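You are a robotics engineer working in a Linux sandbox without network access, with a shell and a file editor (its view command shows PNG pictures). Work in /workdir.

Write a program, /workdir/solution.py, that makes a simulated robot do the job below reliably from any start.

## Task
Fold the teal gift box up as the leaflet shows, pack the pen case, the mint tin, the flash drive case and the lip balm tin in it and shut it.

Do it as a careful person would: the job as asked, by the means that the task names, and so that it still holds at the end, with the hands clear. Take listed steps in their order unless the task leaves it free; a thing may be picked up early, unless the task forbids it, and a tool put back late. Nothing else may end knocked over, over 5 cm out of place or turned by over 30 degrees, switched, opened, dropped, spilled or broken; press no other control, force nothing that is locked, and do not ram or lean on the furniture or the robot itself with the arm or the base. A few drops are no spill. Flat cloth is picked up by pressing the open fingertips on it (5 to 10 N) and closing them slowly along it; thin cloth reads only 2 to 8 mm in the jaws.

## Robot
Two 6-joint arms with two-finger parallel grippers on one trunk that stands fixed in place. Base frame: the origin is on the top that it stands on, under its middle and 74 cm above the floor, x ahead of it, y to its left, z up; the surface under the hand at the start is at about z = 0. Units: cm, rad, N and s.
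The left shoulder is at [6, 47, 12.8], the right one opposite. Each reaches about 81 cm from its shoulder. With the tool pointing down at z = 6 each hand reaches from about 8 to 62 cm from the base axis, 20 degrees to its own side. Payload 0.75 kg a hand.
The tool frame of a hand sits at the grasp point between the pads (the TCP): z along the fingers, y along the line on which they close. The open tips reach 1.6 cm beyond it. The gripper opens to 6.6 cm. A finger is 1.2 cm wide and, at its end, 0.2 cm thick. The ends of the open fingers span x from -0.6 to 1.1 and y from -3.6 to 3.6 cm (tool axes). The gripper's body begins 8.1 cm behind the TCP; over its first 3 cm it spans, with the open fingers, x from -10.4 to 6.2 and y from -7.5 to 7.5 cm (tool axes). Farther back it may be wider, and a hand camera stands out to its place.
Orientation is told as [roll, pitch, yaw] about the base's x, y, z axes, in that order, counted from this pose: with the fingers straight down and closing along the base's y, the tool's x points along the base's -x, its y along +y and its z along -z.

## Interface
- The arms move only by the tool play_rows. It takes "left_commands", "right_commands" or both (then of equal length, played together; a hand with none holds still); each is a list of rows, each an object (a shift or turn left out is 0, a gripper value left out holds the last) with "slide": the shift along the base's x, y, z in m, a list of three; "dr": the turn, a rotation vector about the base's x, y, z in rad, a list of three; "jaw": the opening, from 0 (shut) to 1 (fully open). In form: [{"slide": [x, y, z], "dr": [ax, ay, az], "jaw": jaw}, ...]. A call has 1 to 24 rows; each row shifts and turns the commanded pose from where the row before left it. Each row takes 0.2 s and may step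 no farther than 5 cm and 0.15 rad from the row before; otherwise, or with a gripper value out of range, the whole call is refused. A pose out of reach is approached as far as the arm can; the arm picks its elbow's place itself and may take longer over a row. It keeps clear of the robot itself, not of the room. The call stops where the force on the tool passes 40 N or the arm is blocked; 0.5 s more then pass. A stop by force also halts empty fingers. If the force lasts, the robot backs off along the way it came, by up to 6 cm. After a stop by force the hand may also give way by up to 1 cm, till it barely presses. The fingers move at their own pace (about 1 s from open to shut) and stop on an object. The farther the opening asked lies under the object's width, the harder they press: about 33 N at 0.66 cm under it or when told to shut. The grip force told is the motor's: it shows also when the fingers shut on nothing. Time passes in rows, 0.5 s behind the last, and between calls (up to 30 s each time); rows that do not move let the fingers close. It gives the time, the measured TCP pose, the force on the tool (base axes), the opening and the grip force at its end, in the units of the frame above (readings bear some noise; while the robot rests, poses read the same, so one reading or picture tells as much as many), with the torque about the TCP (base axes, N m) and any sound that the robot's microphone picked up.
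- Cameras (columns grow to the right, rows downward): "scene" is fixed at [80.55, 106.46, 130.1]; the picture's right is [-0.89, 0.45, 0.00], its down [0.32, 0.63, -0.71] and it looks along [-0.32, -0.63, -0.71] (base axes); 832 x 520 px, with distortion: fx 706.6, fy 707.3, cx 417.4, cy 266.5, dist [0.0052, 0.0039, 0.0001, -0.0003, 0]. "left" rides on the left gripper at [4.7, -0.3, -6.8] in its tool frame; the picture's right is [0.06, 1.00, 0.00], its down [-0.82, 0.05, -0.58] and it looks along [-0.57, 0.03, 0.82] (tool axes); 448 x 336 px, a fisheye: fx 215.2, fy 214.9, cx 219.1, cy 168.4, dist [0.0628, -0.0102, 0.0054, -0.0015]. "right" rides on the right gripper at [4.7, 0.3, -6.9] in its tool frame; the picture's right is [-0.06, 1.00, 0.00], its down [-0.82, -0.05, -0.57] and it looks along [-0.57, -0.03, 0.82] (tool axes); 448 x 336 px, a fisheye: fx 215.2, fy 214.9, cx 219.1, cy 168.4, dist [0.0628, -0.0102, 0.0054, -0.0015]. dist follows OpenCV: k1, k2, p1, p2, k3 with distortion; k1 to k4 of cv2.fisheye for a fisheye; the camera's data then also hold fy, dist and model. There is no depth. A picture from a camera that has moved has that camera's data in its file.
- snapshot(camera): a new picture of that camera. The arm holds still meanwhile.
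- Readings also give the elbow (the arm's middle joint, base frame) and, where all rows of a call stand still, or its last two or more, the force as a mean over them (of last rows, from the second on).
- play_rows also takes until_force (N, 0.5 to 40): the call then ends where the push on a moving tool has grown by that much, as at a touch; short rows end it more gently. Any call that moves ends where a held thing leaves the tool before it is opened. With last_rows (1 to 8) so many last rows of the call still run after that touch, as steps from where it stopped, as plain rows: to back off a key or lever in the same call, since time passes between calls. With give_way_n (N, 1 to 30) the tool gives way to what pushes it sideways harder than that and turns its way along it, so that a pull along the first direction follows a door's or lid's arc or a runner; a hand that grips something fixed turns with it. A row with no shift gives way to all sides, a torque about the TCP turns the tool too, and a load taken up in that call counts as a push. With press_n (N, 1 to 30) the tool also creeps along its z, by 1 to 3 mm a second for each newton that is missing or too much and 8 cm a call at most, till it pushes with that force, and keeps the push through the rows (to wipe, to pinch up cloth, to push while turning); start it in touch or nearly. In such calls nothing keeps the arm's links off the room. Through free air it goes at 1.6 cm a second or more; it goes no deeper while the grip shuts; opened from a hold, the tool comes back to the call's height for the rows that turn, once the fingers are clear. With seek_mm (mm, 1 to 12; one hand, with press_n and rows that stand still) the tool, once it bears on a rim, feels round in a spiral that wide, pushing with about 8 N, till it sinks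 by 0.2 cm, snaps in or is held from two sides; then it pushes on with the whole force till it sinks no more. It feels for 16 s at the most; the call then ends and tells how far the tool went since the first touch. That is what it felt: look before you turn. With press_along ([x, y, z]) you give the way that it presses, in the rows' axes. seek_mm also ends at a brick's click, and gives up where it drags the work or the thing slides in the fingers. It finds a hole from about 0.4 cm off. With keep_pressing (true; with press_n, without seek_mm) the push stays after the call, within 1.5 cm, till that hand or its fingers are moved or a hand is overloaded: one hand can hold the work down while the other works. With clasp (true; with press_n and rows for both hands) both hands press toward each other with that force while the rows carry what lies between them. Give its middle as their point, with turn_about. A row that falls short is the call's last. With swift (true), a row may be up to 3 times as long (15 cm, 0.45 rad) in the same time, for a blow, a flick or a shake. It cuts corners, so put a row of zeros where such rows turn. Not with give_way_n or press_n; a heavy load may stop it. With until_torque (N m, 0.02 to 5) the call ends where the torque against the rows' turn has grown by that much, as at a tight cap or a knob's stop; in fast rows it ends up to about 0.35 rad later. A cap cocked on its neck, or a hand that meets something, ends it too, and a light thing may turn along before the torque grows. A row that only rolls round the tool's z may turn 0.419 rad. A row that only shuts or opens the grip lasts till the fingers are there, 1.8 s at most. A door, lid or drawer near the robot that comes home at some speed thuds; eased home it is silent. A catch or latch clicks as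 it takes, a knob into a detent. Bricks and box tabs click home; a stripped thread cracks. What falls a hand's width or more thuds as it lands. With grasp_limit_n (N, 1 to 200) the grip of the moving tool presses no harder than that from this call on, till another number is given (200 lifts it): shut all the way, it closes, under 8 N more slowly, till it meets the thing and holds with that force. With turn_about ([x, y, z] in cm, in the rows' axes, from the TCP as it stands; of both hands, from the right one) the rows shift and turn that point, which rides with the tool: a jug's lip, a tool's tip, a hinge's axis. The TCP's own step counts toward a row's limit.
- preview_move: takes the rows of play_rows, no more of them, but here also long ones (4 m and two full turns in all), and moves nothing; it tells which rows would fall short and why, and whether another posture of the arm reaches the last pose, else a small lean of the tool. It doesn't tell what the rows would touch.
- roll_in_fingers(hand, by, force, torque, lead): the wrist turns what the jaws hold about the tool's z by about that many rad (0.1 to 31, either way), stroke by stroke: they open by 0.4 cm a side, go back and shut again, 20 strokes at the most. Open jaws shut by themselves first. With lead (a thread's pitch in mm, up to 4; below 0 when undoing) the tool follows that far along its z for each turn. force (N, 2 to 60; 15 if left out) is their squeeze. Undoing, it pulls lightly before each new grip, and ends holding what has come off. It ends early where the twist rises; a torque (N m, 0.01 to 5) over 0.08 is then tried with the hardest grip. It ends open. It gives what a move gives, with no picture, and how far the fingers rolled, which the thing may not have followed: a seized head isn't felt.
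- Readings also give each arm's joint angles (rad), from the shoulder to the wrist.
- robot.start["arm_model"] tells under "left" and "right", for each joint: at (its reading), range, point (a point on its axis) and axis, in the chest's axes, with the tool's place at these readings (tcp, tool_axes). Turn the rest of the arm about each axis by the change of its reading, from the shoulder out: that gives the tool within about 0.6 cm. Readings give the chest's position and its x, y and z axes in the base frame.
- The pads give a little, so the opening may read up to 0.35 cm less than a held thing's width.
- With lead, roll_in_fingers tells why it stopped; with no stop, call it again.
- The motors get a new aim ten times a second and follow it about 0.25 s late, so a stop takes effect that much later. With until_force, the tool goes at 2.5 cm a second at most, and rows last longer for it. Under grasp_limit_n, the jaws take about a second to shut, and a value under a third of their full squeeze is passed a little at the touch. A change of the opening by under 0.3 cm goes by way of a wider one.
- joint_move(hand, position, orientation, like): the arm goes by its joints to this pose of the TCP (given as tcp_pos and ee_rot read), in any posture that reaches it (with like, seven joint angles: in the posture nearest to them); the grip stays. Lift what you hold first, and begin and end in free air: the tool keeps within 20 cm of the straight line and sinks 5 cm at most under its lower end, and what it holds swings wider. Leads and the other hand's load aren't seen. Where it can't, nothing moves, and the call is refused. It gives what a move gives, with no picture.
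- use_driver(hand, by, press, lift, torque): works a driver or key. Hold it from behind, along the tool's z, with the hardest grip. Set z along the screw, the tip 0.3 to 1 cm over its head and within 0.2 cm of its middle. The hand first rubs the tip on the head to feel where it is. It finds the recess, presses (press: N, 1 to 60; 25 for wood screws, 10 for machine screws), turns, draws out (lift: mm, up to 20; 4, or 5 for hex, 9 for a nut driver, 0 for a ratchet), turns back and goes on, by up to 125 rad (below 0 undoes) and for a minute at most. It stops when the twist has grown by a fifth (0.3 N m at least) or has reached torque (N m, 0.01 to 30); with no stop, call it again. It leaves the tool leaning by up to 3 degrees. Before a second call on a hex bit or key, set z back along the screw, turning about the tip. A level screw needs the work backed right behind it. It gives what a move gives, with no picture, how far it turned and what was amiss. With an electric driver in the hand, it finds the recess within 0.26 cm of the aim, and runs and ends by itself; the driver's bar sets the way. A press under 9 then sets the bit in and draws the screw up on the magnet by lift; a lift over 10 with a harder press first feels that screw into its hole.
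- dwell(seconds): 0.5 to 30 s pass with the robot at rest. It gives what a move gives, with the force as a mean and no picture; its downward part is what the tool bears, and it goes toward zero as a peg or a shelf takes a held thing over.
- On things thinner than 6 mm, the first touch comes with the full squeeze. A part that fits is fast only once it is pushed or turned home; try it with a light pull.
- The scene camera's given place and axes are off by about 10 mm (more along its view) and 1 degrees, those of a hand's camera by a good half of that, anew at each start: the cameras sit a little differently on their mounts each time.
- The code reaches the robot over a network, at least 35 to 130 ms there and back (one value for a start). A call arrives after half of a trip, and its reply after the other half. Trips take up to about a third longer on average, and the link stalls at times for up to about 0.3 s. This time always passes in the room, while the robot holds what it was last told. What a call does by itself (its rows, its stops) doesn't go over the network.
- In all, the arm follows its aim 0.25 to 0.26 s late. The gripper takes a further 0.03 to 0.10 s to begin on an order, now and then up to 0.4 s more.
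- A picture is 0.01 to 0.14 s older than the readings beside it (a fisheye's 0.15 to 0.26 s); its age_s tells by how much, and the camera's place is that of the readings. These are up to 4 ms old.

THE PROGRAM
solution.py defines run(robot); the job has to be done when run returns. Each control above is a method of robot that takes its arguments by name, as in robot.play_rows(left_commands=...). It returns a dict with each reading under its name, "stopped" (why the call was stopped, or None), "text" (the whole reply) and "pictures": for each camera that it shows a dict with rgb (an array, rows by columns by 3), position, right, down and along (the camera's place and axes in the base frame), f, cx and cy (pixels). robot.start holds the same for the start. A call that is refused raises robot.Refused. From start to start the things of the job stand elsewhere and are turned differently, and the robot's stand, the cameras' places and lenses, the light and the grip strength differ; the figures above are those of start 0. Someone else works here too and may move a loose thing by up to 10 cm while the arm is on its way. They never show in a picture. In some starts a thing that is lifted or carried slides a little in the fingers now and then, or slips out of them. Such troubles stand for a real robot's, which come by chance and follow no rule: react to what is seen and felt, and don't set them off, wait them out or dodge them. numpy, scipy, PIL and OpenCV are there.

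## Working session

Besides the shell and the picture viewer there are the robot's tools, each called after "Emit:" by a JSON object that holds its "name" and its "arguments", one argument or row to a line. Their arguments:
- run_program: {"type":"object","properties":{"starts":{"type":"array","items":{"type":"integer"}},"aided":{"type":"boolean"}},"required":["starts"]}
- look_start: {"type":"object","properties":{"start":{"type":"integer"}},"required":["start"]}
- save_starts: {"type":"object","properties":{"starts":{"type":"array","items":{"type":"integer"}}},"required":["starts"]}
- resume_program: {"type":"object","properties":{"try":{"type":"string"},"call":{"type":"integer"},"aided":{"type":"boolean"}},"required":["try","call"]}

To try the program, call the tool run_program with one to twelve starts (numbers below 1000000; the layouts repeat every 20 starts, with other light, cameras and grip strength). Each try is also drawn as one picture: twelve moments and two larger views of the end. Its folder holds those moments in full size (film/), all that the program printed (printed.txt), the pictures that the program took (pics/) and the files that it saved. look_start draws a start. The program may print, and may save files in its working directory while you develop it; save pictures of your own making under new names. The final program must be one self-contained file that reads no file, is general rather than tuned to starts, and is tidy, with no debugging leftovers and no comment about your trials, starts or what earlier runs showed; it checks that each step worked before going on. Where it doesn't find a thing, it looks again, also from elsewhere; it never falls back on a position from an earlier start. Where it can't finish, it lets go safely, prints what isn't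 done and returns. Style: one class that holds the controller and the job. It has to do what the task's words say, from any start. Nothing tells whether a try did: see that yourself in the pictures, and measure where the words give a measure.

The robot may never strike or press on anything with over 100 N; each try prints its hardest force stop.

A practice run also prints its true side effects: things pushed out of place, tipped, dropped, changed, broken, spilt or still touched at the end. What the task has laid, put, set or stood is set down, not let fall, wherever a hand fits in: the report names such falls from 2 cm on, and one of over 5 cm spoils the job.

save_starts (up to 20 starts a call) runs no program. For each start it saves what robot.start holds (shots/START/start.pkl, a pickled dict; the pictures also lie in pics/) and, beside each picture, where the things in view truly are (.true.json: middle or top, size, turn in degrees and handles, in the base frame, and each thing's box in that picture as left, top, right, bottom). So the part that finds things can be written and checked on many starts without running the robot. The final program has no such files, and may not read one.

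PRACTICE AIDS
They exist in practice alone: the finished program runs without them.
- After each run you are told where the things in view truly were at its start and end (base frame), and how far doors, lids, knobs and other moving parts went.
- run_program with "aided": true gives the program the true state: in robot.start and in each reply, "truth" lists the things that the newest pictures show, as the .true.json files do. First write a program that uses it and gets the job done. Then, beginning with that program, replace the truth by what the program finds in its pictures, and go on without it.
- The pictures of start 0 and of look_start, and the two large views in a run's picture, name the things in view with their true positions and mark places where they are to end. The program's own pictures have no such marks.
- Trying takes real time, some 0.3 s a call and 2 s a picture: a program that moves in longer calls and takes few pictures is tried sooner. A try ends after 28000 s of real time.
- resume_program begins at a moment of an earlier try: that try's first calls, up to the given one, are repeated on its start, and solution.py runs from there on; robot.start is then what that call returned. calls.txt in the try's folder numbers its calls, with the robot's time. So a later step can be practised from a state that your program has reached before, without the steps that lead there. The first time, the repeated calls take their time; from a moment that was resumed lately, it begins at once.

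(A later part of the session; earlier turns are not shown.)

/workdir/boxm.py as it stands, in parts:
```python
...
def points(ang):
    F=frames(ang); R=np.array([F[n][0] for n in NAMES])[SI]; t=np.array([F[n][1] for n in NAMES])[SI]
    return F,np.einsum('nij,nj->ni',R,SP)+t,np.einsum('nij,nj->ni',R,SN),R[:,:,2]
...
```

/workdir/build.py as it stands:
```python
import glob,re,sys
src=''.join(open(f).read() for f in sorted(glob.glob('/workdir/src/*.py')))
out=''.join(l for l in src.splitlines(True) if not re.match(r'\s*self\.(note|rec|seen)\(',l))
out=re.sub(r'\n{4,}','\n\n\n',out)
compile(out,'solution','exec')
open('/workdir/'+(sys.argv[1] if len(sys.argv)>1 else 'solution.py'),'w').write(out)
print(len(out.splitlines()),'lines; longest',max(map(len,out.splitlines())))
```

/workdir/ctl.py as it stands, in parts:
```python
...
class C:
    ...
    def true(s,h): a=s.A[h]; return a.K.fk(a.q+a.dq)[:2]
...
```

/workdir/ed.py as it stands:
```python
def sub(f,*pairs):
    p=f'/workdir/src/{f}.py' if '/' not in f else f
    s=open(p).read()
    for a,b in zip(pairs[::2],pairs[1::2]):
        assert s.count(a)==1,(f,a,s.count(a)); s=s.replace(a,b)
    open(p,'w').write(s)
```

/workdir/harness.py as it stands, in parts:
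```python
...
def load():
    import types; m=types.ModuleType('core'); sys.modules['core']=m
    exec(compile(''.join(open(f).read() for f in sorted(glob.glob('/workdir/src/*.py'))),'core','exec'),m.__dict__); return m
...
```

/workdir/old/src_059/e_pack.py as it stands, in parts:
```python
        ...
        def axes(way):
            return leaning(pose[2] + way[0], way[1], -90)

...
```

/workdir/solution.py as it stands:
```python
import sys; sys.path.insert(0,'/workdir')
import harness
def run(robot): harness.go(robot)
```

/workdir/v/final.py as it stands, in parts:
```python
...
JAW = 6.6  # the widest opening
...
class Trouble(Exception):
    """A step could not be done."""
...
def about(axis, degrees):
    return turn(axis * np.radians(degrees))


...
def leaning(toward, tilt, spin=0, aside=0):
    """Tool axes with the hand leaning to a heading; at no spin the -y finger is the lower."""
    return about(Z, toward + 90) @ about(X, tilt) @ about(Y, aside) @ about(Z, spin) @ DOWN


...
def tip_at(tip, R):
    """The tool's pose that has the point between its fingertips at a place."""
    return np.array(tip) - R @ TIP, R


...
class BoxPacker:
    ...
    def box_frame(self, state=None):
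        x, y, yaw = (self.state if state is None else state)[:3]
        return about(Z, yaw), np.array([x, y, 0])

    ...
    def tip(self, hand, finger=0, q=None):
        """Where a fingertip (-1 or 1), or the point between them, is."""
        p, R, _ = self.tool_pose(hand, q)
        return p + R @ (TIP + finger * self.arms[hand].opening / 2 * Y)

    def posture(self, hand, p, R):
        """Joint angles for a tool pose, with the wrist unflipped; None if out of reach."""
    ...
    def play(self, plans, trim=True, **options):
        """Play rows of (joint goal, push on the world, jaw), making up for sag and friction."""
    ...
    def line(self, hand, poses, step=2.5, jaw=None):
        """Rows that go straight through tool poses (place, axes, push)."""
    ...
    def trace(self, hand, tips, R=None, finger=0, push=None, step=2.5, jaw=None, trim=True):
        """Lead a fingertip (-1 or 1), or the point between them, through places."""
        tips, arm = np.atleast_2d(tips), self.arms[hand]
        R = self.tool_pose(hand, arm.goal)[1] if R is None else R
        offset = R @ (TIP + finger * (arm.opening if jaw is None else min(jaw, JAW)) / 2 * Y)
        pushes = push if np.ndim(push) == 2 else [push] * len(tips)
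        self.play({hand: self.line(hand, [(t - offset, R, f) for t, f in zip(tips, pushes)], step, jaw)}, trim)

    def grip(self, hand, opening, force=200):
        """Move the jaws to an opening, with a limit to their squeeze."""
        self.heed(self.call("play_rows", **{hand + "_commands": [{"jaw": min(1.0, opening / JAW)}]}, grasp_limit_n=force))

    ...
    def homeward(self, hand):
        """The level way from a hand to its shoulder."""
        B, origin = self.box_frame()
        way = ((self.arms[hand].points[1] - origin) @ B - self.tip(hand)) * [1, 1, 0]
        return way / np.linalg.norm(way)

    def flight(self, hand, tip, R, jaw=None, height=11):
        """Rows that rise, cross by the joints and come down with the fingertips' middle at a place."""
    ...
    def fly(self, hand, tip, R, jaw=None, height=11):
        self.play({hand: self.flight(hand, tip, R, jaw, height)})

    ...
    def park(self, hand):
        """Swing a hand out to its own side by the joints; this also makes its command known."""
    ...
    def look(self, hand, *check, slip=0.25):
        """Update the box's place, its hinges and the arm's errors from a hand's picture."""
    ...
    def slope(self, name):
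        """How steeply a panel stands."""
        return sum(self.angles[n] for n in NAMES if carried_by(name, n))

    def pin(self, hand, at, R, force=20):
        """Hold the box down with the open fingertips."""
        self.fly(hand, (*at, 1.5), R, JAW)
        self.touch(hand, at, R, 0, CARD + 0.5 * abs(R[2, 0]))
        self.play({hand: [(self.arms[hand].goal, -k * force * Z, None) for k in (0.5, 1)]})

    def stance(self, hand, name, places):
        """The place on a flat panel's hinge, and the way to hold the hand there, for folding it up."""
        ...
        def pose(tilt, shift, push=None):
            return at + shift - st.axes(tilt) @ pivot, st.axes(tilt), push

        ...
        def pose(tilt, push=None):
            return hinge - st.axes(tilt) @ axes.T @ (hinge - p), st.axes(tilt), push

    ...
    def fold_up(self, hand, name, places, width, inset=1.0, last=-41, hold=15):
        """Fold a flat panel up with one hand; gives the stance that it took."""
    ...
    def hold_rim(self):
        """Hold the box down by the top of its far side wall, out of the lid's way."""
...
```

```bash
cd /workdir; for s in 11 14; do echo "## $s"; awk '/===== roll/{p=1} /===== wing_near/{p=0} p' runs/069_start$s/log.txt | grep -E "box\[|look|=====" | cut -c1-150 | head -24; done; python3 - <<'E'
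import json,glob
for s in range(20):
    f=glob.glob(f'shots/{s}/*scene*.true.json')+glob.glob(f'shots/{s}/pics/*scene*.true.json')
    if not f: continue
    t=json.load(open(f[0]))
    t=t if isinstance(t,list) else t.get('things',t)
    print(s,[(x['name'][:9],x.get('centre'),x.get('yaw')) for x in t if 'now' not in x and x['name'].startswith(('teal','pen'))])
E
```

```text
## 11
415 ===== roll 773.5
421 look r  126/132 d [-0.05 -0.4   0.02]  
429 slide r e[-0.7  0.3  0. ] F[-10  -2  13] box[33.2, -15.3, 0.2, 84.0, 0]
430 slide  box[33.2, -15.5, 0.2, 84.0, 0]
432 look r  132/139 d [ 0.75 -0.46 -0.05]  
439 look l  238/261 d [-0.05 -0.04 -0.01]  
448 tuck_inner  box[33.1, -15.3, 0.2, 84.0, 0]
450 look r  283/292 d [0.23 0.12 0.04]  
452 roll  front=89 fe+=91 box[32.8, -15.3, 0.1, 84.0, 0]
456 play l e[-0.6  0.3 -0.1] F[  3 -14  14]  front=87 top=7 fe+=89 inner=129 box[32.6, -15.3, 0.2, 83.0, 0]
463 roll  top=50 inner=125 box[32.8, -15.2, 0.2, 83.0, 0]
464 roll l e[ 0.1 -0.4  1.3] F[ 0  1 -4] top=56 inner=122 box[32.7, -15.4, 0.3, 84.0, 1]
468 look l  259/283 d [ 0.5   0.03 -0.08]  
470 press_tabs  top=47 inner=125 box[32.9, -15.6, 0.2, 85.0, 0]
471 press_tabs  top=51 inner=123 box[32.8, -15.5, 0.2, 84.0, 0]
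476 play l e[-0.5  0.2 -0.2] F[  7 -15  21]  top=69 s+=90 inner=111 box[32.5, -15.2, 0.2, 84.0, 0]
478 press_tabs l e[ 0.1 -0.2  1.1] F[-1  0 -4] front=90 box[32.3, -15.0, 0.2, 84.0, 0]
## 14
298 ===== roll 581.5
304 look r  138/147 d [-0.04 -0.14  0.13]  
312 slide r e[-0.5  0.2  0. ] F[-7 -1 11] box[29.2, -14.9, 0.1, 85.0, 0]
313 slide  box[29.3, -15.1, 0.2, 85.0, 0]
315 look r  131/137 d [ 0.59 -0.59  0.  ]  
322 look l  264/283 d [-0.08 -0.12 -0.01]  
334 look r  275/282 d [ 0.04  0.06 -0.11]  
336 roll  front=90 box[29.1, -15.0, 0.1, 84.0, 0]
339 roll r e[-0.3 -0.  -0.5] F[6 3 3] top=7 inner=131 box[28.9, -15.1, 0.1, 84.0, 0]
341 play l e[-0.5  0.1 -0.1] F[ 0 -4 11] r e[-0.6 -0.1 -0.1] F[2 3 3] top=14 inner=137 box[28.8, -15.2, 0.2, 83.0, 0]
343 roll r e[-0.6  0.1  0.6] F[-11  -7  11] top=42 inner=128 box[28.9, -15.0, 0.2, 83.0, 0]
346 roll l e[ 0.  -0.4  1.3] F[ 0  1 -3] top=58 inner=121 box[28.9, -15.1, 0.2, 84.0, 0]
348 press_tabs l e[ 0.2 -0.3  1.2] F[ 2 -1  2] box[28.9, -15.2, 0.2, 84.0, 1]
350 look l  244/271 d [ 0.45  0.07 -0.01] front=89~2(91) ['be+']
352 press_tabs  top=47 inner=125 box[29.1, -15.4, 0.2, 85.0, 0]
353 press_tabs  top=49 box[29.1, -15.4, 0.2, 84.0, 0]
356 wait top=67 inner=113 box[28.9, -15.3, 0.2, 84.0, 0]
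360 wait top=86 inner=95 box[28.9, -15.1, 0.2, 84.0, 0]
361 press_tabs l e[-0.  -0.  -0.6] F[ 2 -1 -4] front=90 box[28.7, -14.8, 0.2, 85.0, 0]
0 [('teal gift', [30.0, -12.0, 0.2], 90.0), ('pen case', [23.4, 33.9, 1.4], -22.0), ('teal gift', None, 90.0)]
1 [('teal gift', [30.0, -17.0, 0.2], 90.0), ('pen case', [13.5, 29.6, 1.4], 51.0), ('teal gift', None, 90.0)]
2 [('teal gift', [20.0, -17.0, 0.2], 90.0), ('pen case', [20.3, 19.2, 1.4], -103.0), ('teal gift', None, 90.0)]
3 [('teal gift', [20.0, -17.0, 0.2], 90.0), ('pen case', [22.4, 21.3, 1.4], -126.0), ('teal gift', None, 90.0)]
4 [('teal gift', [20.0, -17.0, 0.2], 90.0), ('pen case', [25.7, 21.4, 1.4], -115.0), ('teal gift', None, 90.0)]
5 [('teal gift', [20.0, -17.0, 0.2], 90.0), ('pen case', [24.7, 28.2, 1.4], -25.0), ('teal gift', None, 90.0)]
6 [('teal gift', [20.0, -17.0, 0.2], 90.0), ('pen case', [23.3, 23.2, 1.4], -73.0), ('teal gift', None, 90.0)]
7 [('teal gift', [20.0, -17.0, 0.2], 90.0), ('pen case', [25.7, 21.1, 1.4], -97.0), ('teal gift', None, 90.0)]
8 [('teal gift', [20.0, -12.0, 0.2], 90.0), ('pen case', [22.8, 31.9, 1.4], 10.0), ('teal gift', None, 90.0)]
9 [('teal gift', [20.0, -17.0, 0.2], 90.0), ('pen case', [12.1, 31.6, 1.4], 13.0), ('teal gift', None, 90.0)]
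10 [('teal gift', [30.0, -17.0, 0.2], 90.0), ('pen case', [26.4, 20.5, 1.4], 82.0), ('teal gift', None, 90.0)]
11 [('teal gift', [30.0, -17.0, 0.2], 90.0), ('pen case', [24.5, 14.1, 1.4], 96.0), ('teal gift', None, 90.0)]
12 [('teal gift', [20.0, -17.0, 0.2], 90.0), ('pen case', [12.8, 18.1, 1.4], 153.0), ('teal gift', None, 90.0)]
13 [('teal gift', [25.0, -12.0, 0.2], 90.0), ('pen case', [35.9, 22.8, 1.4], -118.0), ('teal gift', None, 90.0)]
14 [('teal gift', [25.0, -12.0, 0.2], 90.0), ('pen case', [26.1, 21.7, 1.4], -94.0), ('teal gift', None, 90.0)]
15 [('teal gift', [20.0, -17.0, 0.2], 90.0), ('pen case', [14.0, 16.7, 1.4], 142.0), ('teal gift', None, 90.0)]
16 [('teal gift', [25.0, -17.0, 0.2], 90.0), ('pen case', [22.0, 34.1, 1.4], -19.0), ('teal gift', None, 90.0)]
17 [('teal gift', [10.0, 17.0, 0.2], -90.0), ('pen case', [18.2, -12.3, 1.4], -3.0), ('teal gift', None, -90.0)]
18 [('teal gift', [25.0, -12.0, 0.2], 90.0), ('pen case', [19.9, 32.3, 1.4], 57.0), ('teal gift', None, 90.0)]
19 [('teal gift', [20.0, -17.0, 0.2], 90.0), ('pen case', [15.3, 15.2, 1.4], 136.0), ('teal gift', None, 90.0)]
```

```bash
cd /workdir; python3 - <<'E'
from ed import sub
sub('c_job',
'''[pose(first + 0.4, snug, 0, -2 * Z)]''','''[pose(first + 0.2, snug, 0, -2 * Z)]''',
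'''        poses = [pose(tilt, arm.opening - 0.1, 0, -np.interp(tilt, (last, -20), (19, 23)) * Z) for tilt in tilts]
        self.play({hand: self.line(hand, poses, jaw=0)})
''','''        pushes = [-np.interp(tilt, (last, -20), (19, 23)) * Z - 5 * st.out for tilt in tilts]
        poses = [pose(tilt, arm.opening - 0.1, 0, push) for tilt, push in zip(tilts, pushes)]
        self.play({hand: self.line(hand, poses, jaw=0)}, grasp_limit_n=9)
''',
'''            if self.slope(name) > 0.5 * (90 - last):
                return st
            if self.slope(name) < 18:
''','''            if self.slope(name) > 0.5 * (90 - last):
                return st
            if self.adrift() > 2.2:
                self.slide(*self.berth)
                st = self.stance(hand, name, places)
            elif self.slope(name) < 18:
''',
'''        for attempt in range(12):
            height = 2.5 + width * np.sin(np.radians(self.slope(name)))
            self.fly(hand, st.hinge() + width / 2 * st.out + height * Z, st.axes(4), 6, 5 if attempt else 9)
''','''        for attempt in range(14):
            over = st.hinge() + width / 2 * st.out + (2.5 + width * np.sin(np.radians(self.slope(name)))) * Z
            self.fly(hand, over, st.axes(4), 6, 5 if np.linalg.norm((self.tip(hand) - over)[:2]) < 5 else 9)
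''')
sub('b_ctl','self.first_place = self.held = None','self.first_place = self.berth = self.held = None',
'''    def wait(self, seconds):''','''    def outlook(self, hand, tip, R, height):
        """Rows that bring a hand to a place to look from, or as near to it as the arm reaches."""
        places = [tip + back * self.homeward(hand, tip) for back in range(0, 20, 3)]
        reached = (at for at in places if self.posture(hand, *tip_at((*at[:2], height), R)) is not None)
        return self.flight(hand, next(reached, places[-1]), R, JAW, height)

    def wait(self, seconds):''',
'''    def homeward(self, hand):
        """The level way from a hand to its shoulder."""
        B, origin = self.box_frame()
        way = ((self.arms[hand].points[1] - origin) @ B - self.tip(hand)) * [1, 1, 0]
''','''    def homeward(self, hand, start=None):
        """The level way from a hand, or from a place, to the hand's shoulder."""
        B, origin = self.box_frame()
        way = ((self.arms[hand].points[1] - origin) @ B - (self.tip(hand) if start is None else start)) * [1, 1, 0]
''')
sub('d_job',
'''            self.play({near: self.flight(near, near_tip, near_axes, JAW, height),
                       far: self.flight(far, far_tip, far_axes, JAW, height)})
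''','''            self.play({near: self.outlook(near, near_tip, near_axes, height),
                       far: self.outlook(far, far_tip, far_axes, height)})
''',
'''            self.first_place = self.state[:2].copy()
''','''            self.first_place = self.state[:2].copy()
            self.berth = self.state[0], abs(self.state[1])
''',
'''        st = self.stance(near, "front", [(7.15, 0)])

        def rim():''','''
        def rim():''',
'''        for attempt in range(8):
            self.fly(near, st.hinge() + 3.3 * X''','''        for attempt in range(10):
            if self.adrift() > 2.2:
                self.slide(*self.berth)
            st = self.stance(near, "front", [(7.15, 0)])
            self.fly(near, st.hinge() + 3.3 * X''',
'''    def slide(self, ahead, aside):
        """Draw the empty box square to the robot, so far ahead of it and so far toward the near hand."""
        near, R = self.near, leaning(-90, 8, -90)
        place = np.array([ahead, aside * np.sign(self.arms[near].points[1, 1]), 0])
        self.park(self.far)
        self.fly(near, (0, 0, 9), R, JAW)
        for count in range(5):
            self.look(near, slip=2)
            (B, origin), askew = self.box_frame(), (self.state[2] + 90) % 180 - 90
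            if np.linalg.norm(place - origin) < 1.5 + 0.2 * count and abs(askew) < 4 + 2 * count:
                return
            self.pin(near, (0, 0), R, force=10)
            self.trace(near, self.tip(near) + (place - origin) @ B, about(Z, -askew) @ R, push=-10 * Z, step=1.0)
            self.state[:3] = *place[:2], self.state[2] - askew
            self.trace(near, self.tip(near) + 8 * Z, R)
        raise Trouble("the box does not follow the hand")
''','''    def to_berth(self):
        """The shift and turn that bring the box to its berth, square to the robot."""
        ahead, aside = self.berth
        side = np.sign(self.arms[self.near].points[1, 1])
        return np.array([ahead - self.state[0], side * aside - self.state[1], 90 - (self.state[2] + 90) % 180])

    def adrift(self):
        """How far the box is from its berth; under 1 it is well placed."""
        way = self.to_berth()
        return max(np.linalg.norm(way[:2]) / 1.5, abs(way[2]) / 3.5)

    def slide(self, ahead, aside):
        """Draw the empty box to a new berth, so far ahead of the robot and so far toward the near hand."""
        near, R, self.berth = self.near, leaning(-90, 8, -90), (ahead, aside)
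        self.park(self.far)
        self.fly(near, (-2, 0, 9), R, JAW)
        for count in range(6):
            self.look(near, slip=2)
            if self.adrift() < 1 + 0.15 * count:
                return
            self.pin(near, (-2, 0), R, force=10)
            way = self.to_berth()
            there = np.array([*way[:2], 0]) @ self.box_frame()[0] + about(Z, way[2]) @ self.tip(near)
            self.trace(near, there, about(Z, way[2]) @ R, push=-10 * Z, step=1.0)
            self.state[:3] += way
            self.trace(near, self.tip(near) + 8 * Z, R)
        raise Trouble("the box does not follow the hand")

    def make_room(self):
        """Have the box where the near hand gets at all of its lid, and that clear of the leaflet."""
        self.berth = max(30, self.first_place[0] + 4.5), 16
        if self.adrift() > 1.2:
            self.slide(*self.berth)
        self.park(self.far)
''',
'''        self.slide(max(30, self.first_place[0] + 4.5), 16)
        if self.angles["top"]''','''        self.make_room()
        if self.angles["top"]''',
'''        self.park(self.far)
        st = self.fold_up(self.near, name, [(u, v) for u in (-19.7''','''        self.make_room()
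        st = self.fold_up(self.near, name, [(u, v) for u in (-19.7''',
'''        self.park(self.far)
        self.fold_up(self.near, "flap"''','''        self.make_room()
        self.fold_up(self.near, "flap"''',
'''        self.fly(near, (-22, -6, 12), leaning(-90, 10))
        self.hold_rim()''','''        self.make_room()
        self.fly(near, (-22, -6, 12), leaning(-90, 10))
        self.hold_rim()''',
'''        self.park(self.far)
        for name, v in (("side-", -9.65)''','''        self.park(self.far)
        for name, v in (("side-", -9.65)''')
sub('f_steps','''            if hand != self.far or self.held is None:
                with suppress(Trouble):
                    self.grip(hand, arm.opening + 1.2 if self.angles["back"] > 30 and hand == self.far else JAW)
''','''            if self.reading[hand + "_finger_force"] > 2 and (hand != self.far or self.held is None):
                with suppress(Trouble):
                    self.grip(hand, arm.opening + 1.2 if hand == self.far else JAW)
''')
E
python3 build.py v/final.py; ./H ""
```

```text
1590 lines; longest 133
def run(robot): harness.go(robot)
```

Emit:
{"name": "run_program", "arguments": {
  "starts": [16,8,11,14],
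  "aided": true
}}

```text
start 16: the program ran to its end; ended at 1170 s after 741 calls; force stops 0; side effects: none; picture: runs/076_start16/film.png
truly, at the start (base frame, cm): teal gift box middle [25.0, -17.0, 0.2], turned 90.0 degrees; pen case middle [22.0, 34.1, 1.4], turned -19.0 degrees; teal gift box inside top [24.8, -17.0, 0.3], turned 90.0 degrees; mint tin middle [15.5, 28.3, 1.3], turned -19.0 degrees; flash drive case middle [23.7, 25.6, 1.4], turned -19.0 degrees; lip balm tin middle [17.2, 19.7, 1.4], turned -19.0 degrees; teal gift box right side middle [25.0, -5.0, 0.2], turned to 0.0 degrees (shut 90.0, open 0.0); teal gift box right front ear middle [34.7, -5.0, 0.2], turned to -0.0 degrees (shut 90.0, open 0.0); teal gift box right back ear middle [15.5, -5.0, 0.2], turned to 0.0 degrees (shut 90.0, open 0.0); teal gift box front wall middle [34.5, -17.0, 0.2], turned to -0.0 degrees (shut 90.0, open 0.0); teal gift box wall top middle [37.2, -17.0, 0.2], turned to -0.0 degrees (shut 90.0, open 0.0); teal gift box inner wall middle [39.8, -17.0, 0.2], turned to 0.0 degrees (shut 90.0, open 0.0); teal gift box back wall middle [15.4, -17.0, 0.2], turned to -0.0 degrees (shut 90.0, open 0.0); teal gift box right lid wing middle [6.2, -6.0, 0.2], turned to 0.0 degrees (shut 90.0, open 0.0); gift tray middle [19.5, 26.5, 0.6], turned -19.0 degrees; teal gift box lid middle [6.4, -17.0, 0.2], turned to 0.0 degrees (shut 90.0, open 0.0)
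truly, at the end (base frame, cm): teal gift box middle [29.5, -16.5, 0.2], turned 83.0 degrees; pen case middle [22.0, 34.1, 1.4], turned -19.0 degrees; teal gift box inside top [29.4, -16.4, 0.3], turned 83.0 degrees; mint tin middle [15.5, 28.3, 1.3], turned -19.0 degrees; flash drive case middle [23.7, 25.6, 1.4], turned -19.0 degrees; lip balm tin middle [17.2, 19.7, 1.4], turned -19.0 degrees; teal gift box left side middle [28.4, -26.0, 2.5], turned to 91.5 degrees (shut 90.0, open 0.0); gift tray middle [19.5, 26.5, 0.6], turned -19.0 degrees; teal gift box left back ear middle [21.8, -22.5, 2.4], turned to 86.8 degrees (shut 90.0, open 0.0); teal gift box wall top middle [36.3, -17.3, 4.9], turned to 78.8 degrees (shut 90.0, open 0.0); teal gift box inner wall middle [36.0, -17.3, 2.7], turned to 100.2 degrees (shut 90.0, open 0.0); teal gift box front wall middle [36.7, -17.3, 2.5], turned to 89.5 degrees (shut 90.0, open 0.0); teal gift box left lid wing middle [9.8, -23.2, 1.9], turned to 94.6 degrees (shut 90.0, open 0.0); teal gift box back wall middle [20.1, -15.3, 0.2], turned to 0.0 degrees (shut 90.0, open 0.0); teal gift box right back ear middle [23.6, -8.7, 2.5], turned to 88.5 degrees (shut 90.0, open 0.0); teal gift box lid middle [11.2, -14.2, 0.2], turned to -0.0 degrees (shut 90.0, open 0.0)
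truly, parts that move: teal gift box right side turns from 90 (shut) to 0 (open) degrees: 0 at the start, 0 to 149.7 on the way, 90.1 at the end; teal gift box right front ear turns from 90 (shut) to 0 (open) degrees: -0 at the start, -32.7 to 153.4 on the way, 89.6 at the end; teal gift box right back ear turns from 90 (shut) to 0 (open) degrees: 0 at the start, -33.2 to 152.2 on the way, 88.5 at the end; teal gift box front wall turns from 90 (shut) to 0 (open) degrees: -0 at the start, -0.3 to 90.8 on the way, 89.5 at the end; teal gift box wall top turns from 90 (shut) to 0 (open) degrees: -0 at the start, -0.6 to 80.9 on the way, 78.8 at the end; teal gift box inner wall turns from 90 (shut) to 0 (open) degrees: 0 at the start, 0 to 138.7 on the way, 100.2 at the end; teal gift box back wall turns from 90 (shut) to 0 (open) degrees: -0 at the start, -1.1 to 0.9 on the way, 0 at the end; teal gift box right lid wing turns from 90 (shut) to 0 (open) degrees: 0 at the start, 0 to 0.5 on the way, 0.5 at the end
Trying to fold the lid's far wing: the box does not follow the hand.
Trying to fold the lid's far wing: the box does not follow the hand.
Trying to fold the lid's far wing: the box does not follow the hand.
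Trying to fold the lid's far wing: the box does not follow the hand.
Not done: fold the lid's far wing; fold the lid's flap; raise the back wall; bring the box near the gifts; pack the pen case; pack the mint tin; pack the flash drive case; pack the lip balm tin; shut the box.

start 8: the program ran to its end; ended at 1148 s after 723 calls; force stops 0; side effects: none; picture: runs/076_start8/film.png
truly, at the start (base frame, cm): teal gift box middle [20.0, -12.0, 0.2], turned 90.0 degrees; pen case middle [22.8, 31.9, 1.4], turned 10.0 degrees; teal gift box inside top [19.8, -12.0, 0.3], turned 90.0 degrees; mint tin middle [19.9, 23.8, 1.3], turned 10.0 degrees; flash drive case middle [28.4, 25.3, 1.4], turned 10.0 degrees; lip balm tin middle [25.5, 16.9, 1.4], turned 10.0 degrees; teal gift box left front ear middle [29.7, -24.0, 0.2], turned to -0.0 degrees (shut 90.0, open 0.0); gift tray middle [24.3, 24.0, 0.6], turned 10.0 degrees; teal gift box left side middle [20.0, -24.0, 0.2], turned to 0.0 degrees (shut 90.0, open 0.0); teal gift box inner wall middle [34.8, -12.0, 0.2], turned to 0.0 degrees (shut 90.0, open 0.0); teal gift box wall top middle [32.2, -12.0, 0.2], turned to -0.0 degrees (shut 90.0, open 0.0); teal gift box front wall middle [29.5, -12.0, 0.2], turned to -0.0 degrees (shut 90.0, open 0.0); teal gift box left back ear middle [10.5, -24.0, 0.2], turned to 0.0 degrees (shut 90.0, open 0.0); teal gift box right front ear middle [29.7, 0.0, 0.2], turned to -0.0 degrees (shut 90.0, open 0.0)
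truly, at the end (base frame, cm): teal gift box middle [29.1, -16.4, 0.2], turned 83.0 degrees; pen case middle [22.8, 31.9, 1.4], turned 10.0 degrees; teal gift box inside top [28.9, -16.4, 0.3], turned 83.0 degrees; mint tin middle [19.9, 23.8, 1.3], turned 10.0 degrees; flash drive case middle [28.4, 25.3, 1.4], turned 10.0 degrees; lip balm tin middle [25.5, 16.9, 1.4], turned 10.0 degrees; teal gift box left side middle [27.9, -25.9, 2.5], turned to 90.7 degrees (shut 90.0, open 0.0); gift tray middle [24.3, 24.0, 0.6], turned 10.0 degrees; teal gift box left back ear middle [21.3, -22.4, 2.5], turned to 86.2 degrees (shut 90.0, open 0.0); teal gift box wall top middle [35.9, -17.3, 4.9], turned to 76.9 degrees (shut 90.0, open 0.0); teal gift box inner wall middle [35.5, -17.2, 2.7], turned to 102.0 degrees (shut 90.0, open 0.0); teal gift box front wall middle [36.2, -17.3, 2.5], turned to 89.6 degrees (shut 90.0, open 0.0); teal gift box left lid wing middle [9.3, -22.9, 1.9], turned to 96.7 degrees (shut 90.0, open 0.0); teal gift box back wall middle [19.6, -15.2, 0.2], turned to 0.0 degrees (shut 90.0, open 0.0); teal gift box right back ear middle [23.2, -8.5, 2.5], turned to 89.4 degrees (shut 90.0, open 0.0); teal gift box lid middle [10.7, -14.1, 0.2], turned to -0.0 degrees (shut 90.0, open 0.0)
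truly, parts that move: teal gift box left front ear turns from 90 (shut) to 0 (open) degrees: -0 at the start, -51.9 to 154.6 on the way, 89.6 at the end; teal gift box left side turns from 90 (shut) to 0 (open) degrees: 0 at the start, 0 to 154.9 on the way, 90.7 at the end; teal gift box inner wall turns from 90 (shut) to 0 (open) degrees: 0 at the start, 0 to 139.9 on the way, 102 at the end; teal gift box wall top turns from 90 (shut) to 0 (open) degrees: -0 at the start, -0.7 to 79.4 on the way, 76.9 at the end; teal gift box front wall turns from 90 (shut) to 0 (open) degrees: -0 at the start, -0.2 to 90.7 on the way, 89.6 at the end; teal gift box left back ear turns from 90 (shut) to 0 (open) degrees: 0 at the start, -52.3 to 148.4 on the way, 86.2 at the end; teal gift box right front ear turns from 90 (shut) to 0 (open) degrees: -0 at the start, -32.1 to 156.1 on the way, 89.6 at the end; teal gift box left lid wing turns from 90 (shut) to 0 (open) degrees: 0 at the start, 0 to 162.4 on the way, 96.7 at the end
Trying to fold the lid's far wing: the box does not follow the hand.
Trying to fold the lid's far wing: the box does not follow the hand.
Trying to fold the lid's far wing: the box does not follow the hand.
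Trying to fold the lid's far wing: the box does not follow the hand.
Not done: fold the lid's far wing; fold the lid's flap; raise the back wall; bring the box near the gifts; pack the pen case; pack the mint tin; pack the flash drive case; pack the lip balm tin; shut the box.

start 11: the program ran to its end; ended at 1264 s after 823 calls; force stops 0; side effects: none; picture: runs/076_start11/film.png
truly, at the start (base frame, cm): teal gift box middle [30.0, -17.0, 0.2], turned 90.0 degrees; pen case middle [24.5, 14.1, 1.4], turned 96.0 degrees; teal gift box inside top [29.8, -17.0, 0.3], turned 90.0 degrees; mint tin middle [32.4, 10.5, 1.3], turned 96.0 degrees; flash drive case middle [31.5, 19.1, 1.4], turned 96.0 degrees; lip balm tin middle [39.6, 15.6, 1.4], turned 96.0 degrees; gift tray middle [32.5, 14.9, 0.6], turned 96.0 degrees; teal gift box front wall middle [39.5, -17.0, 0.2], turned to -0.0 degrees (shut 90.0, open 0.0); teal gift box wall top middle [42.2, -17.0, 0.2], turned to -0.0 degrees (shut 90.0, open 0.0); teal gift box right side middle [30.0, -5.0, 0.2], turned to 0.0 degrees (shut 90.0, open 0.0); teal gift box back wall middle [20.4, -17.0, 0.2], turned to -0.0 degrees (shut 90.0, open 0.0); teal gift box right front ear middle [39.7, -5.0, 0.2], turned to -0.0 degrees (shut 90.0, open 0.0); teal gift box inner wall middle [44.8, -17.0, 0.2], turned to 0.0 degrees (shut 90.0, open 0.0); teal gift box left side middle [30.0, -29.0, 0.2], turned to 0.0 degrees (shut 90.0, open 0.0); teal gift box right back ear middle [20.5, -5.0, 0.2], turned to 0.0 degrees (shut 90.0, open 0.0); teal gift box left front ear middle [39.7, -29.0, 0.2], turned to -0.0 degrees (shut 90.0, open 0.0)
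truly, at the end (base frame, cm): teal gift box middle [34.2, -16.1, 0.2], turned 83.0 degrees; pen case middle [24.5, 14.1, 1.4], turned 96.0 degrees; teal gift box inside top [34.0, -16.0, 0.3], turned 83.0 degrees; mint tin middle [32.4, 10.5, 1.3], turned 96.0 degrees; flash drive case middle [31.5, 19.1, 1.4], turned 96.0 degrees; lip balm tin middle [39.6, 15.6, 1.4], turned 96.0 degrees; teal gift box left side middle [33.0, -25.6, 2.5], turned to 89.9 degrees (shut 90.0, open 0.0); teal gift box left back ear middle [26.4, -22.2, 2.5], turned to 86.3 degrees (shut 90.0, open 0.0); teal gift box left lid wing middle [14.4, -22.7, 1.9], turned to 96.5 degrees (shut 90.0, open 0.0); teal gift box wall top middle [41.0, -16.9, 4.9], turned to 77.4 degrees (shut 90.0, open 0.0); teal gift box inner wall middle [40.6, -16.9, 2.7], turned to 101.5 degrees (shut 90.0, open 0.0); teal gift box front wall middle [41.3, -17.0, 2.5], turned to 89.5 degrees (shut 90.0, open 0.0); gift tray middle [32.5, 14.9, 0.6], turned 96.0 degrees; teal gift box back wall middle [24.7, -14.9, 0.2], turned to 0.0 degrees (shut 90.0, open 0.0); teal gift box lid middle [15.8, -13.8, 0.2], turned to -0.0 degrees (shut 90.0, open 0.0); teal gift box right back ear middle [28.3, -8.3, 2.5], turned to 90.3 degrees (shut 90.0, open 0.0)
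truly, parts that move: teal gift box front wall turns from 90 (shut) to 0 (open) degrees: -0 at the start, -0.2 to 90.7 on the way, 89.5 at the end; teal gift box wall top turns from 90 (shut) to 0 (open) degrees: -0 at the start, -0.7 to 79.6 on the way, 77.4 at the end; teal gift box right side turns from 90 (shut) to 0 (open) degrees: 0 at the start, 0 to 149.4 on the way, 89.7 at the end; teal gift box back wall turns from 90 (shut) to 0 (open) degrees: -0 at the start, -0.6 to 0.5 on the way, 0 at the end; teal gift box right front ear turns from 90 (shut) to 0 (open) degrees: -0 at the start, -31.4 to 150 on the way, 89.6 at the end; teal gift box inner wall turns from 90 (shut) to 0 (open) degrees: 0 at the start, 0 to 138.6 on the way, 101.5 at the end; teal gift box left side turns from 90 (shut) to 0 (open) degrees: 0 at the start, 0 to 150.8 on the way, 89.9 at the end; teal gift box right back ear turns from 90 (shut) to 0 (open) degrees: 0 at the start, -32 to 157.3 on the way, 90.3 at the end
Trying to fold the lid's far wing: the box does not follow the hand.
Trying to fold the lid's far wing: the box does not follow the hand.
Trying to fold the lid's far wing: the box does not follow the hand.
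Trying to fold the lid's far wing: the box does not follow the hand.
Not done: fold the lid's far wing; fold the lid's flap; raise the back wall; bring the box near the gifts; pack the pen case; pack the mint tin; pack the flash drive case; pack the lip balm tin; shut the box.

start 14: the program ran to its end; ended at 1720 s after 1054 calls; force stops 1, the hardest at 40 N; side effects: none; picture: runs/076_start14/film.png
truly, at the start (base frame, cm): teal gift box middle [25.0, -12.0, 0.2], turned 90.0 degrees; pen case middle [26.1, 21.7, 1.4], turned -94.0 degrees; teal gift box inside top [24.8, -12.0, 0.3], turned 90.0 degrees; mint tin middle [18.9, 26.6, 1.3], turned -94.0 degrees; flash drive case middle [18.3, 18.0, 1.4], turned -94.0 degrees; lip balm tin middle [10.9, 22.8, 1.4], turned -94.0 degrees; teal gift box right side middle [25.0, 0.0, 0.2], turned to 0.0 degrees (shut 90.0, open 0.0); teal gift box right front ear middle [34.7, 0.0, 0.2], turned to -0.0 degrees (shut 90.0, open 0.0); teal gift box front wall middle [34.5, -12.0, 0.2], turned to -0.0 degrees (shut 90.0, open 0.0); teal gift box right back ear middle [15.5, 0.0, 0.2], turned to 0.0 degrees (shut 90.0, open 0.0); teal gift box wall top middle [37.2, -12.0, 0.2], turned to -0.0 degrees (shut 90.0, open 0.0); teal gift box inner wall middle [39.8, -12.0, 0.2], turned to 0.0 degrees (shut 90.0, open 0.0); teal gift box back wall middle [15.4, -12.0, 0.2], turned to -0.0 degrees (shut 90.0, open 0.0); teal gift box right lid wing middle [6.2, -1.0, 0.2], turned to 0.0 degrees (shut 90.0, open 0.0); teal gift box left side middle [25.0, -24.0, 0.2], turned to 0.0 degrees (shut 90.0, open 0.0); teal gift box left front ear middle [34.7, -24.0, 0.2], turned to -0.0 degrees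 (shut 90.0, open 0.0)
truly, at the end (base frame, cm): teal gift box inside top [31.3, -14.3, 0.3], turned 86.0 degrees; teal gift box left side middle [30.9, -23.9, 2.5], turned to 91.2 degrees (shut 90.0, open 0.0); teal gift box left lid wing middle [30.4, -23.5, 2.7], turned to 91.0 degrees (shut 90.0, open 0.0); gift tray middle [18.1, 22.3, 0.6], turned -94.0 degrees; teal gift box lid middle [30.8, -14.3, 4.5], turned to 95.3 degrees (shut 90.0, open 0.0); teal gift box wall top middle [38.3, -14.8, 4.9], turned to 79.4 degrees (shut 90.0, open 0.0); teal gift box inner wall middle [37.9, -14.7, 2.7], turned to 99.6 degrees (shut 90.0, open 0.0); teal gift box lid flap middle [37.5, -14.7, 2.3], turned to 84.3 degrees (shut 90.0, open 0.0); teal gift box front wall middle [38.6, -14.8, 2.5], turned to 89.5 degrees (shut 90.0, open 0.0); teal gift box back wall middle [24.2, -13.9, 2.5], turned to 87.5 degrees (shut 90.0, open 0.0); teal gift box right lid wing middle [31.5, -5.2, 2.7], turned to 94.0 degrees (shut 90.0, open 0.0); teal gift box right side middle [32.1, -4.7, 2.5], turned to 89.7 degrees (shut 90.0, open 0.0)
truly, parts that move: teal gift box right side turns from 90 (shut) to 0 (open) degrees: 0 at the start, 0 to 148.4 on the way, 89.7 at the end; teal gift box right front ear turns from 90 (shut) to 0 (open) degrees: -0 at the start, -27.8 to 156.2 on the way, 89.6 at the end; teal gift box front wall turns from 90 (shut) to 0 (open) degrees: -0 at the start, -0.4 to 90.7 on the way, 89.5 at the end; teal gift box right back ear turns from 90 (shut) to 0 (open) degrees: 0 at the start, -28 to 155.8 on the way, 89.4 at the end; teal gift box wall top turns from 90 (shut) to 0 (open) degrees: -0 at the start, -0.5 to 82 on the way, 79.4 at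 the end; teal gift box inner wall turns from 90 (shut) to 0 (open) degrees: 0 at the start, 0 to 133.7 on the way, 99.6 at the end; teal gift box back wall turns from 90 (shut) to 0 (open) degrees: -0 at the start, -1.3 to 90.5 on the way, 87.5 at the end; teal gift box right lid wing turns from 90 (shut) to 0 (open) degrees: 0 at the start, 0 to 159.5 on the way, 94 at the end
Trying to roll the front wall in: a move ended early (stopped in row 1 (left hand): the force on the tool passed its limit at 40 N (the readings are from after the stop); the commanded pose is now the measured one).
Trying to roll the front wall in: the tabs did not click home.
Trying to pack the pen case: the pen case is nowhere to be seen.
The box is folded, packed and shut.
```

```bash
cd /workdir; ./Q 4; ./LV 4
```

```text
## runs/076_start11: find_blank@0/0 sides@15/17 ears_far@86/183 ears_near@165/328 front@230/457 roll@312/614 wing_near@409/751 wing_far@501/896 end@822/1263 
405   TXT ['heard: click, click']
565 TROUBLE the box does not follow the hand
646 TROUBLE the box does not follow the hand
727 TROUBLE the box does not follow the hand
810 TROUBLE the box does not follow the hand
823 final {'front': 90, 'top': 77, 's+': 90, 'back': 0, 'fe+': 90, 'inner': 102, 's-': 90, 'be+': 90, 'fe-': 90, 'be-': 86, 'w-': 96, 'lid': 0, 'w+': 1, 'flap': 0}
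## runs/076_start14: find_blank@0/0 sides@15/18 ears_far@85/182 ears_near@165/326 front@230/457 roll@293/579 wing_near@582/1009 wing_far@653/1124 flap@734/1253 raise_lid@763/1313 bring@788/1359 pen@804/1383 mint@885/1477 flash@921/1522 lip@958/1566 shut@994/1610 end@1053/1719 
380   TXT ['stopped in row 1 (left hand): the force on the tool passed its limit at 40 N (the readings are from after the stop); the commanded pose is now the measured one']
380 TROUBLE a move ended early (stopped in row 1 (left hand): the force on the tool passed its limit at 40 N (the readings are from after the stop); the commanded pose is now the measured on
491 TROUBLE the tabs did not click home
578   TXT ['heard: click, click']
827 TROUBLE the pen case is nowhere to be seen
1054 final {'s+': 90, 'fe+': 90, 'front': 90, 'be+': 89, 'top': 79, 'inner': 100, 'back': 88, 'w+': 94, 's-': 91, 'fe-': 90, 'be-': 90, 'w-': 91, 'lid': 95, 'flap': 84}
## runs/076_start16: find_blank@0/0 sides@15/18 ears_far@82/173 ears_near@162/320 front@227/451 roll@290/575 wing_near@368/698 wing_far@423/792 end@740/1169 
366   TXT ['heard: click, click']
487 TROUBLE the box does not follow the hand
568 TROUBLE the box does not follow the hand
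647 TROUBLE the box does not follow the hand
728 TROUBLE the box does not follow the hand
741 final {'s+': 90, 'fe+': 90, 'be+': 88, 'front': 90, 'top': 79, 'inner': 100, 'back': 0, 'w+': 0, 'lid': 0, 'fe-': 90, 's-': 92, 'be-': 87, 'w-': 95, 'flap': 0}
## runs/076_start8: find_blank@0/0 sides@15/18 ears_far@67/149 ears_near@147/297 front@212/428 roll@274/551 wing_near@341/664 wing_far@405/770 end@722/1148 
8 look r BAD 77/229 d [ 0.38  2.72 -0.4 ]  ['s-', 'fe-', 'base', 'fe+', 'inner', 'front', 'top']
338   TXT ['heard: click, click']
471 TROUBLE the box does not follow the hand
551 TROUBLE the box does not follow the hand
630 TROUBLE the box does not follow the hand
710 TROUBLE the box does not follow the hand
723 final {'fe-': 90, 's-': 91, 'inner': 102, 'top': 77, 'front': 90, 'be-': 86, 'fe+': 90, 'w-': 97, 'back': 0, 's+': 89, 'be+': 89, 'lid': 0, 'w+': 0, 'flap': 0}
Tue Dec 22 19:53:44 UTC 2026
## 076_start11
   26 0.16 | 5.37 5.32 4.9 | Fz 4.19.22. | s-=52 s-=27 | 30.0, -16.3, 90.0
   54 0.1 | 5.32 5.27 3.05 | Fz -2.21.5. | s+=16 | 30.2, -17.5, 90.0
   69 0.04 | 5.13 5.11 4.06 | Fz -0.20.9. | s+=64 s+=35 | 30.1, -19.0, 90.0
   258 -0.11 | 4.69 4.6 4.24 | Fz -0.23.12. | inner=38 inner=40 inner=19 | 32.4, -14.7, 86.0
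   274 -0.02 | 4.45 4.39 4.08 | Fz -0.21.14. | inner=62 inner=34 | 31.3, -14.7, 85.0
   302 0.04 | 5.64 5.51 5.22 | Fz -0.22.24. | inner=77 inner=80 front=45 inner=87 front=24 inner=76 | 30.5, -14.9, 84.0
   448 0.03 | 4.43 4.15 3.85 | Fz 2.16.22. | w-=50 w-=26 | 34.5, -15.1, 84.0
   463 0.02 | 4.06 3.9 3.13 | Fz 0.15.18. | w-=83 w-=84 w-=48 | 34.8, -14.4, 83.0
   565 TROUBLE the box does not follow the hand
   646 TROUBLE the box does not follow the hand
   727 TROUBLE the box does not follow the hand
   810 TROUBLE the box does not follow the hand
## 076_start14
   25 0.23 | 5.38 5.29 4.89 | Fz 5.24.23. | s-=52 s-=27 | 25.1, -11.4, 89.0
   51 0.28 | 5.34 5.26 3.13 | Fz 0.20.4. | s+=14 | 25.2, -11.7, 89.0
   68 -0.01 | 5.1 5.08 4.13 | Fz 0.22.15. | s+=62 s+=34 | 24.9, -13.3, 89.0
   256 0.04 | 4.63 4.61 4.26 | Fz -0.26.23. | inner=41 inner=44 inner=22 | 27.9, -15.3, 86.0
   283 0.02 | 5.67 5.48 5.03 | Fz -2.23.26. | inner=74 inner=75 front=44 inner=87 front=23 inner=76 | 26.6, -15.4, 85.0
   380 TROUBLE a move ended early (stopped in row 1 (left hand): the force on the tool passed its limit at 40 N (the readings are from after the stop); t
   491 TROUBLE the tabs did not click home
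   600 0.05 | 4.27 4.12 1.23 | Fz -0.20.1. | w-=6 | 29.5, -14.8, 86.0
   614 -0.02 | 4.28 4.24 3.89 | Fz 3.20.21. | w-=58 w-=32 | 29.7, -14.0, 86.0
   682 -0.03 | 4.22 4.17 1.62 | Fz -1.19.4. | w+=11 | 30.3, -15.7, 87.0
   697 0.02 | 4.24 4.07 3.58 | Fz -0.12.13. | w+=59 w+=32 | 30.5, -16.4, 88.0
   747 -0.04 | 4.44 4.34 3.96 | Fz -2.16.24. | flap=51 flap=27 | 31.5, -16.8, 89.0
   827 TROUBLE the pen case is nowhere to be seen
## 076_start16
   26 0.23 | 5.42 5.41 4.96 | Fz 7.24.24. | s-=52 s-=28 | 25.0, -16.5, 89.0
   51 0.28 | 5.28 5.21 2.49 | Fz -2.21.2. | s+=8 | 25.2, -17.2, 89.0
   65 0.01 | 5.22 5.18 4.34 | Fz -1.22.11. | s+=53 s+=28 | 24.9, -18.9, 88.0
   253 0.01 | 4.63 4.57 4.23 | Fz -1.23.25. | inner=43 inner=46 inner=23 | 28.1, -15.8, 86.0
   280 0.04 | 5.66 5.53 5.19 | Fz -0.22.26. | inner=76 inner=78 front=44 inner=87 front=23 inner=77 | 26.9, -15.6, 85.0
   385 0.17 | 4.33 4.08 3.83 | Fz 2.13.20. | w-=48 w-=25 | 28.7, -15.7, 85.0
   487 TROUBLE the box does not follow the hand
   568 TROUBLE the box does not follow the hand
   647 TROUBLE the box does not follow the hand
   728 TROUBLE the box does not follow the hand
## 076_start8
   26 0.3 | 5.37 5.33 4.9 | Fz 7.16.22. | s-=52 s-=28 | 20.0, -11.2, 90.0
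   50 0.35 | 5.32 5.21 4.32 | Fz -1.20.11. | s+=45 s+=22 | 20.2, -12.5, 89.0
   238 0.05 | 4.64 4.56 4.29 | Fz -1.19.23. | inner=40 inner=44 inner=22 | 23.0, -14.9, 87.0
   264 0.04 | 5.73 5.65 5.21 | Fz -1.21.24. | inner=78 inner=80 inner=87 front=44 inner=77 front=23 | 22.0, -14.8, 86.0
   367 0.19 | 4.27 4.22 3.91 | Fz 1.20.22. | w-=51 w-=27 | 29.1, -15.2, 85.0
   471 TROUBLE the box does not follow the hand
   551 TROUBLE the box does not follow the hand
   630 TROUBLE the box does not follow the hand
   710 TROUBLE the box does not follow the hand
```

```bash
cd /workdir; awk '$1>=423 && $1<=490' runs/076_start16/log.txt | cut -c1-170; awk '$1>=227 && $1<=312' runs/076_start16/log.txt | grep -E "slide|look" | cut -c1-170
```

```text
423 look r  101/105 d [-0.13 -1.05  0.02] w-=96~2(95) 
423 ===== wing_far 792.9
429 look r  150/153 d [-0.08  0.06  0.1 ]  
434 touch right 0.08 [ 0.  -1.1  6.6]
436 slide  box[29.6, -15.8, 0.2, 83.0, 0]
439 look r  111/114 d [ 0.18 -0.83  0.05]  
444 touch right 0.04 [ 0.5 -0.6  7.7]
446 slide  box[29.7, -16.1, 0.2, 83.0, 0]
449 look r  108/114 d [ 0.   -0.48  0.05]  
454 touch right 0.06 [ 0.2 -1.5  7. ]
457 slide  box[29.6, -16.4, 0.2, 83.0, 0]
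459 look r  109/113 d [ 0.01 -0.32  0.06]  
464 touch right 0.05 [ 0.2 -1.  10.6]
469 look r  112/116 d [ 0.01 -0.24  0.04]  
474 touch right 0.06 [-0.8 -1.4  7.1]
477 slide  box[29.5, -16.6, 0.2, 83.0, 0]
479 look r  106/110 d [ 0.09 -0.1   0.05]  
484 touch right 0.04 [0.4 0.8 6.2]
486 slide r e[ 0.  -0.2  0. ] F[-7 -8 13] 
487 TROUBLE the box does not follow the hand
227 look r  192/208 d [ 0.05  0.08 -0.  ] fe-=92~2(92) 
232 look r  164/168 d [ 0.1  -0.08  0.04]  
238 slide r e[-0.  0.  0.] F[ 2  4 14] 
239 slide  be+=89 box[29.1, -15.8, 0.2, 87.0, 0]
242 look r  146/148 d [ 0.49 -0.61 -0.03]  
247 look r  68/77 d [-0.09 -0.06 -0.1 ]  
262 look r  70/70 d [0.98 0.07 0.01] inner=21~3(23) 
274 look r  130/151 d [ 0.35  0.08 -0.01] inner=74~2(74) 
290 look r  225/234 d [ 0.92  0.35 -0.07] front=25~2(23) 
291 slide l e[-0.3  0.1  0.5] F[-5  1 -3] 
296 look r  160/167 d [-0.09 -0.23  0.15]  
304 slide r e[-0.6  0.2  0. ] F[-8 -3 11] front=22 box[28.9, -16.0, 0.2, 86.0, 0]
307 look r  149/154 d [ 0.73 -0.37 -0.  ]  
```

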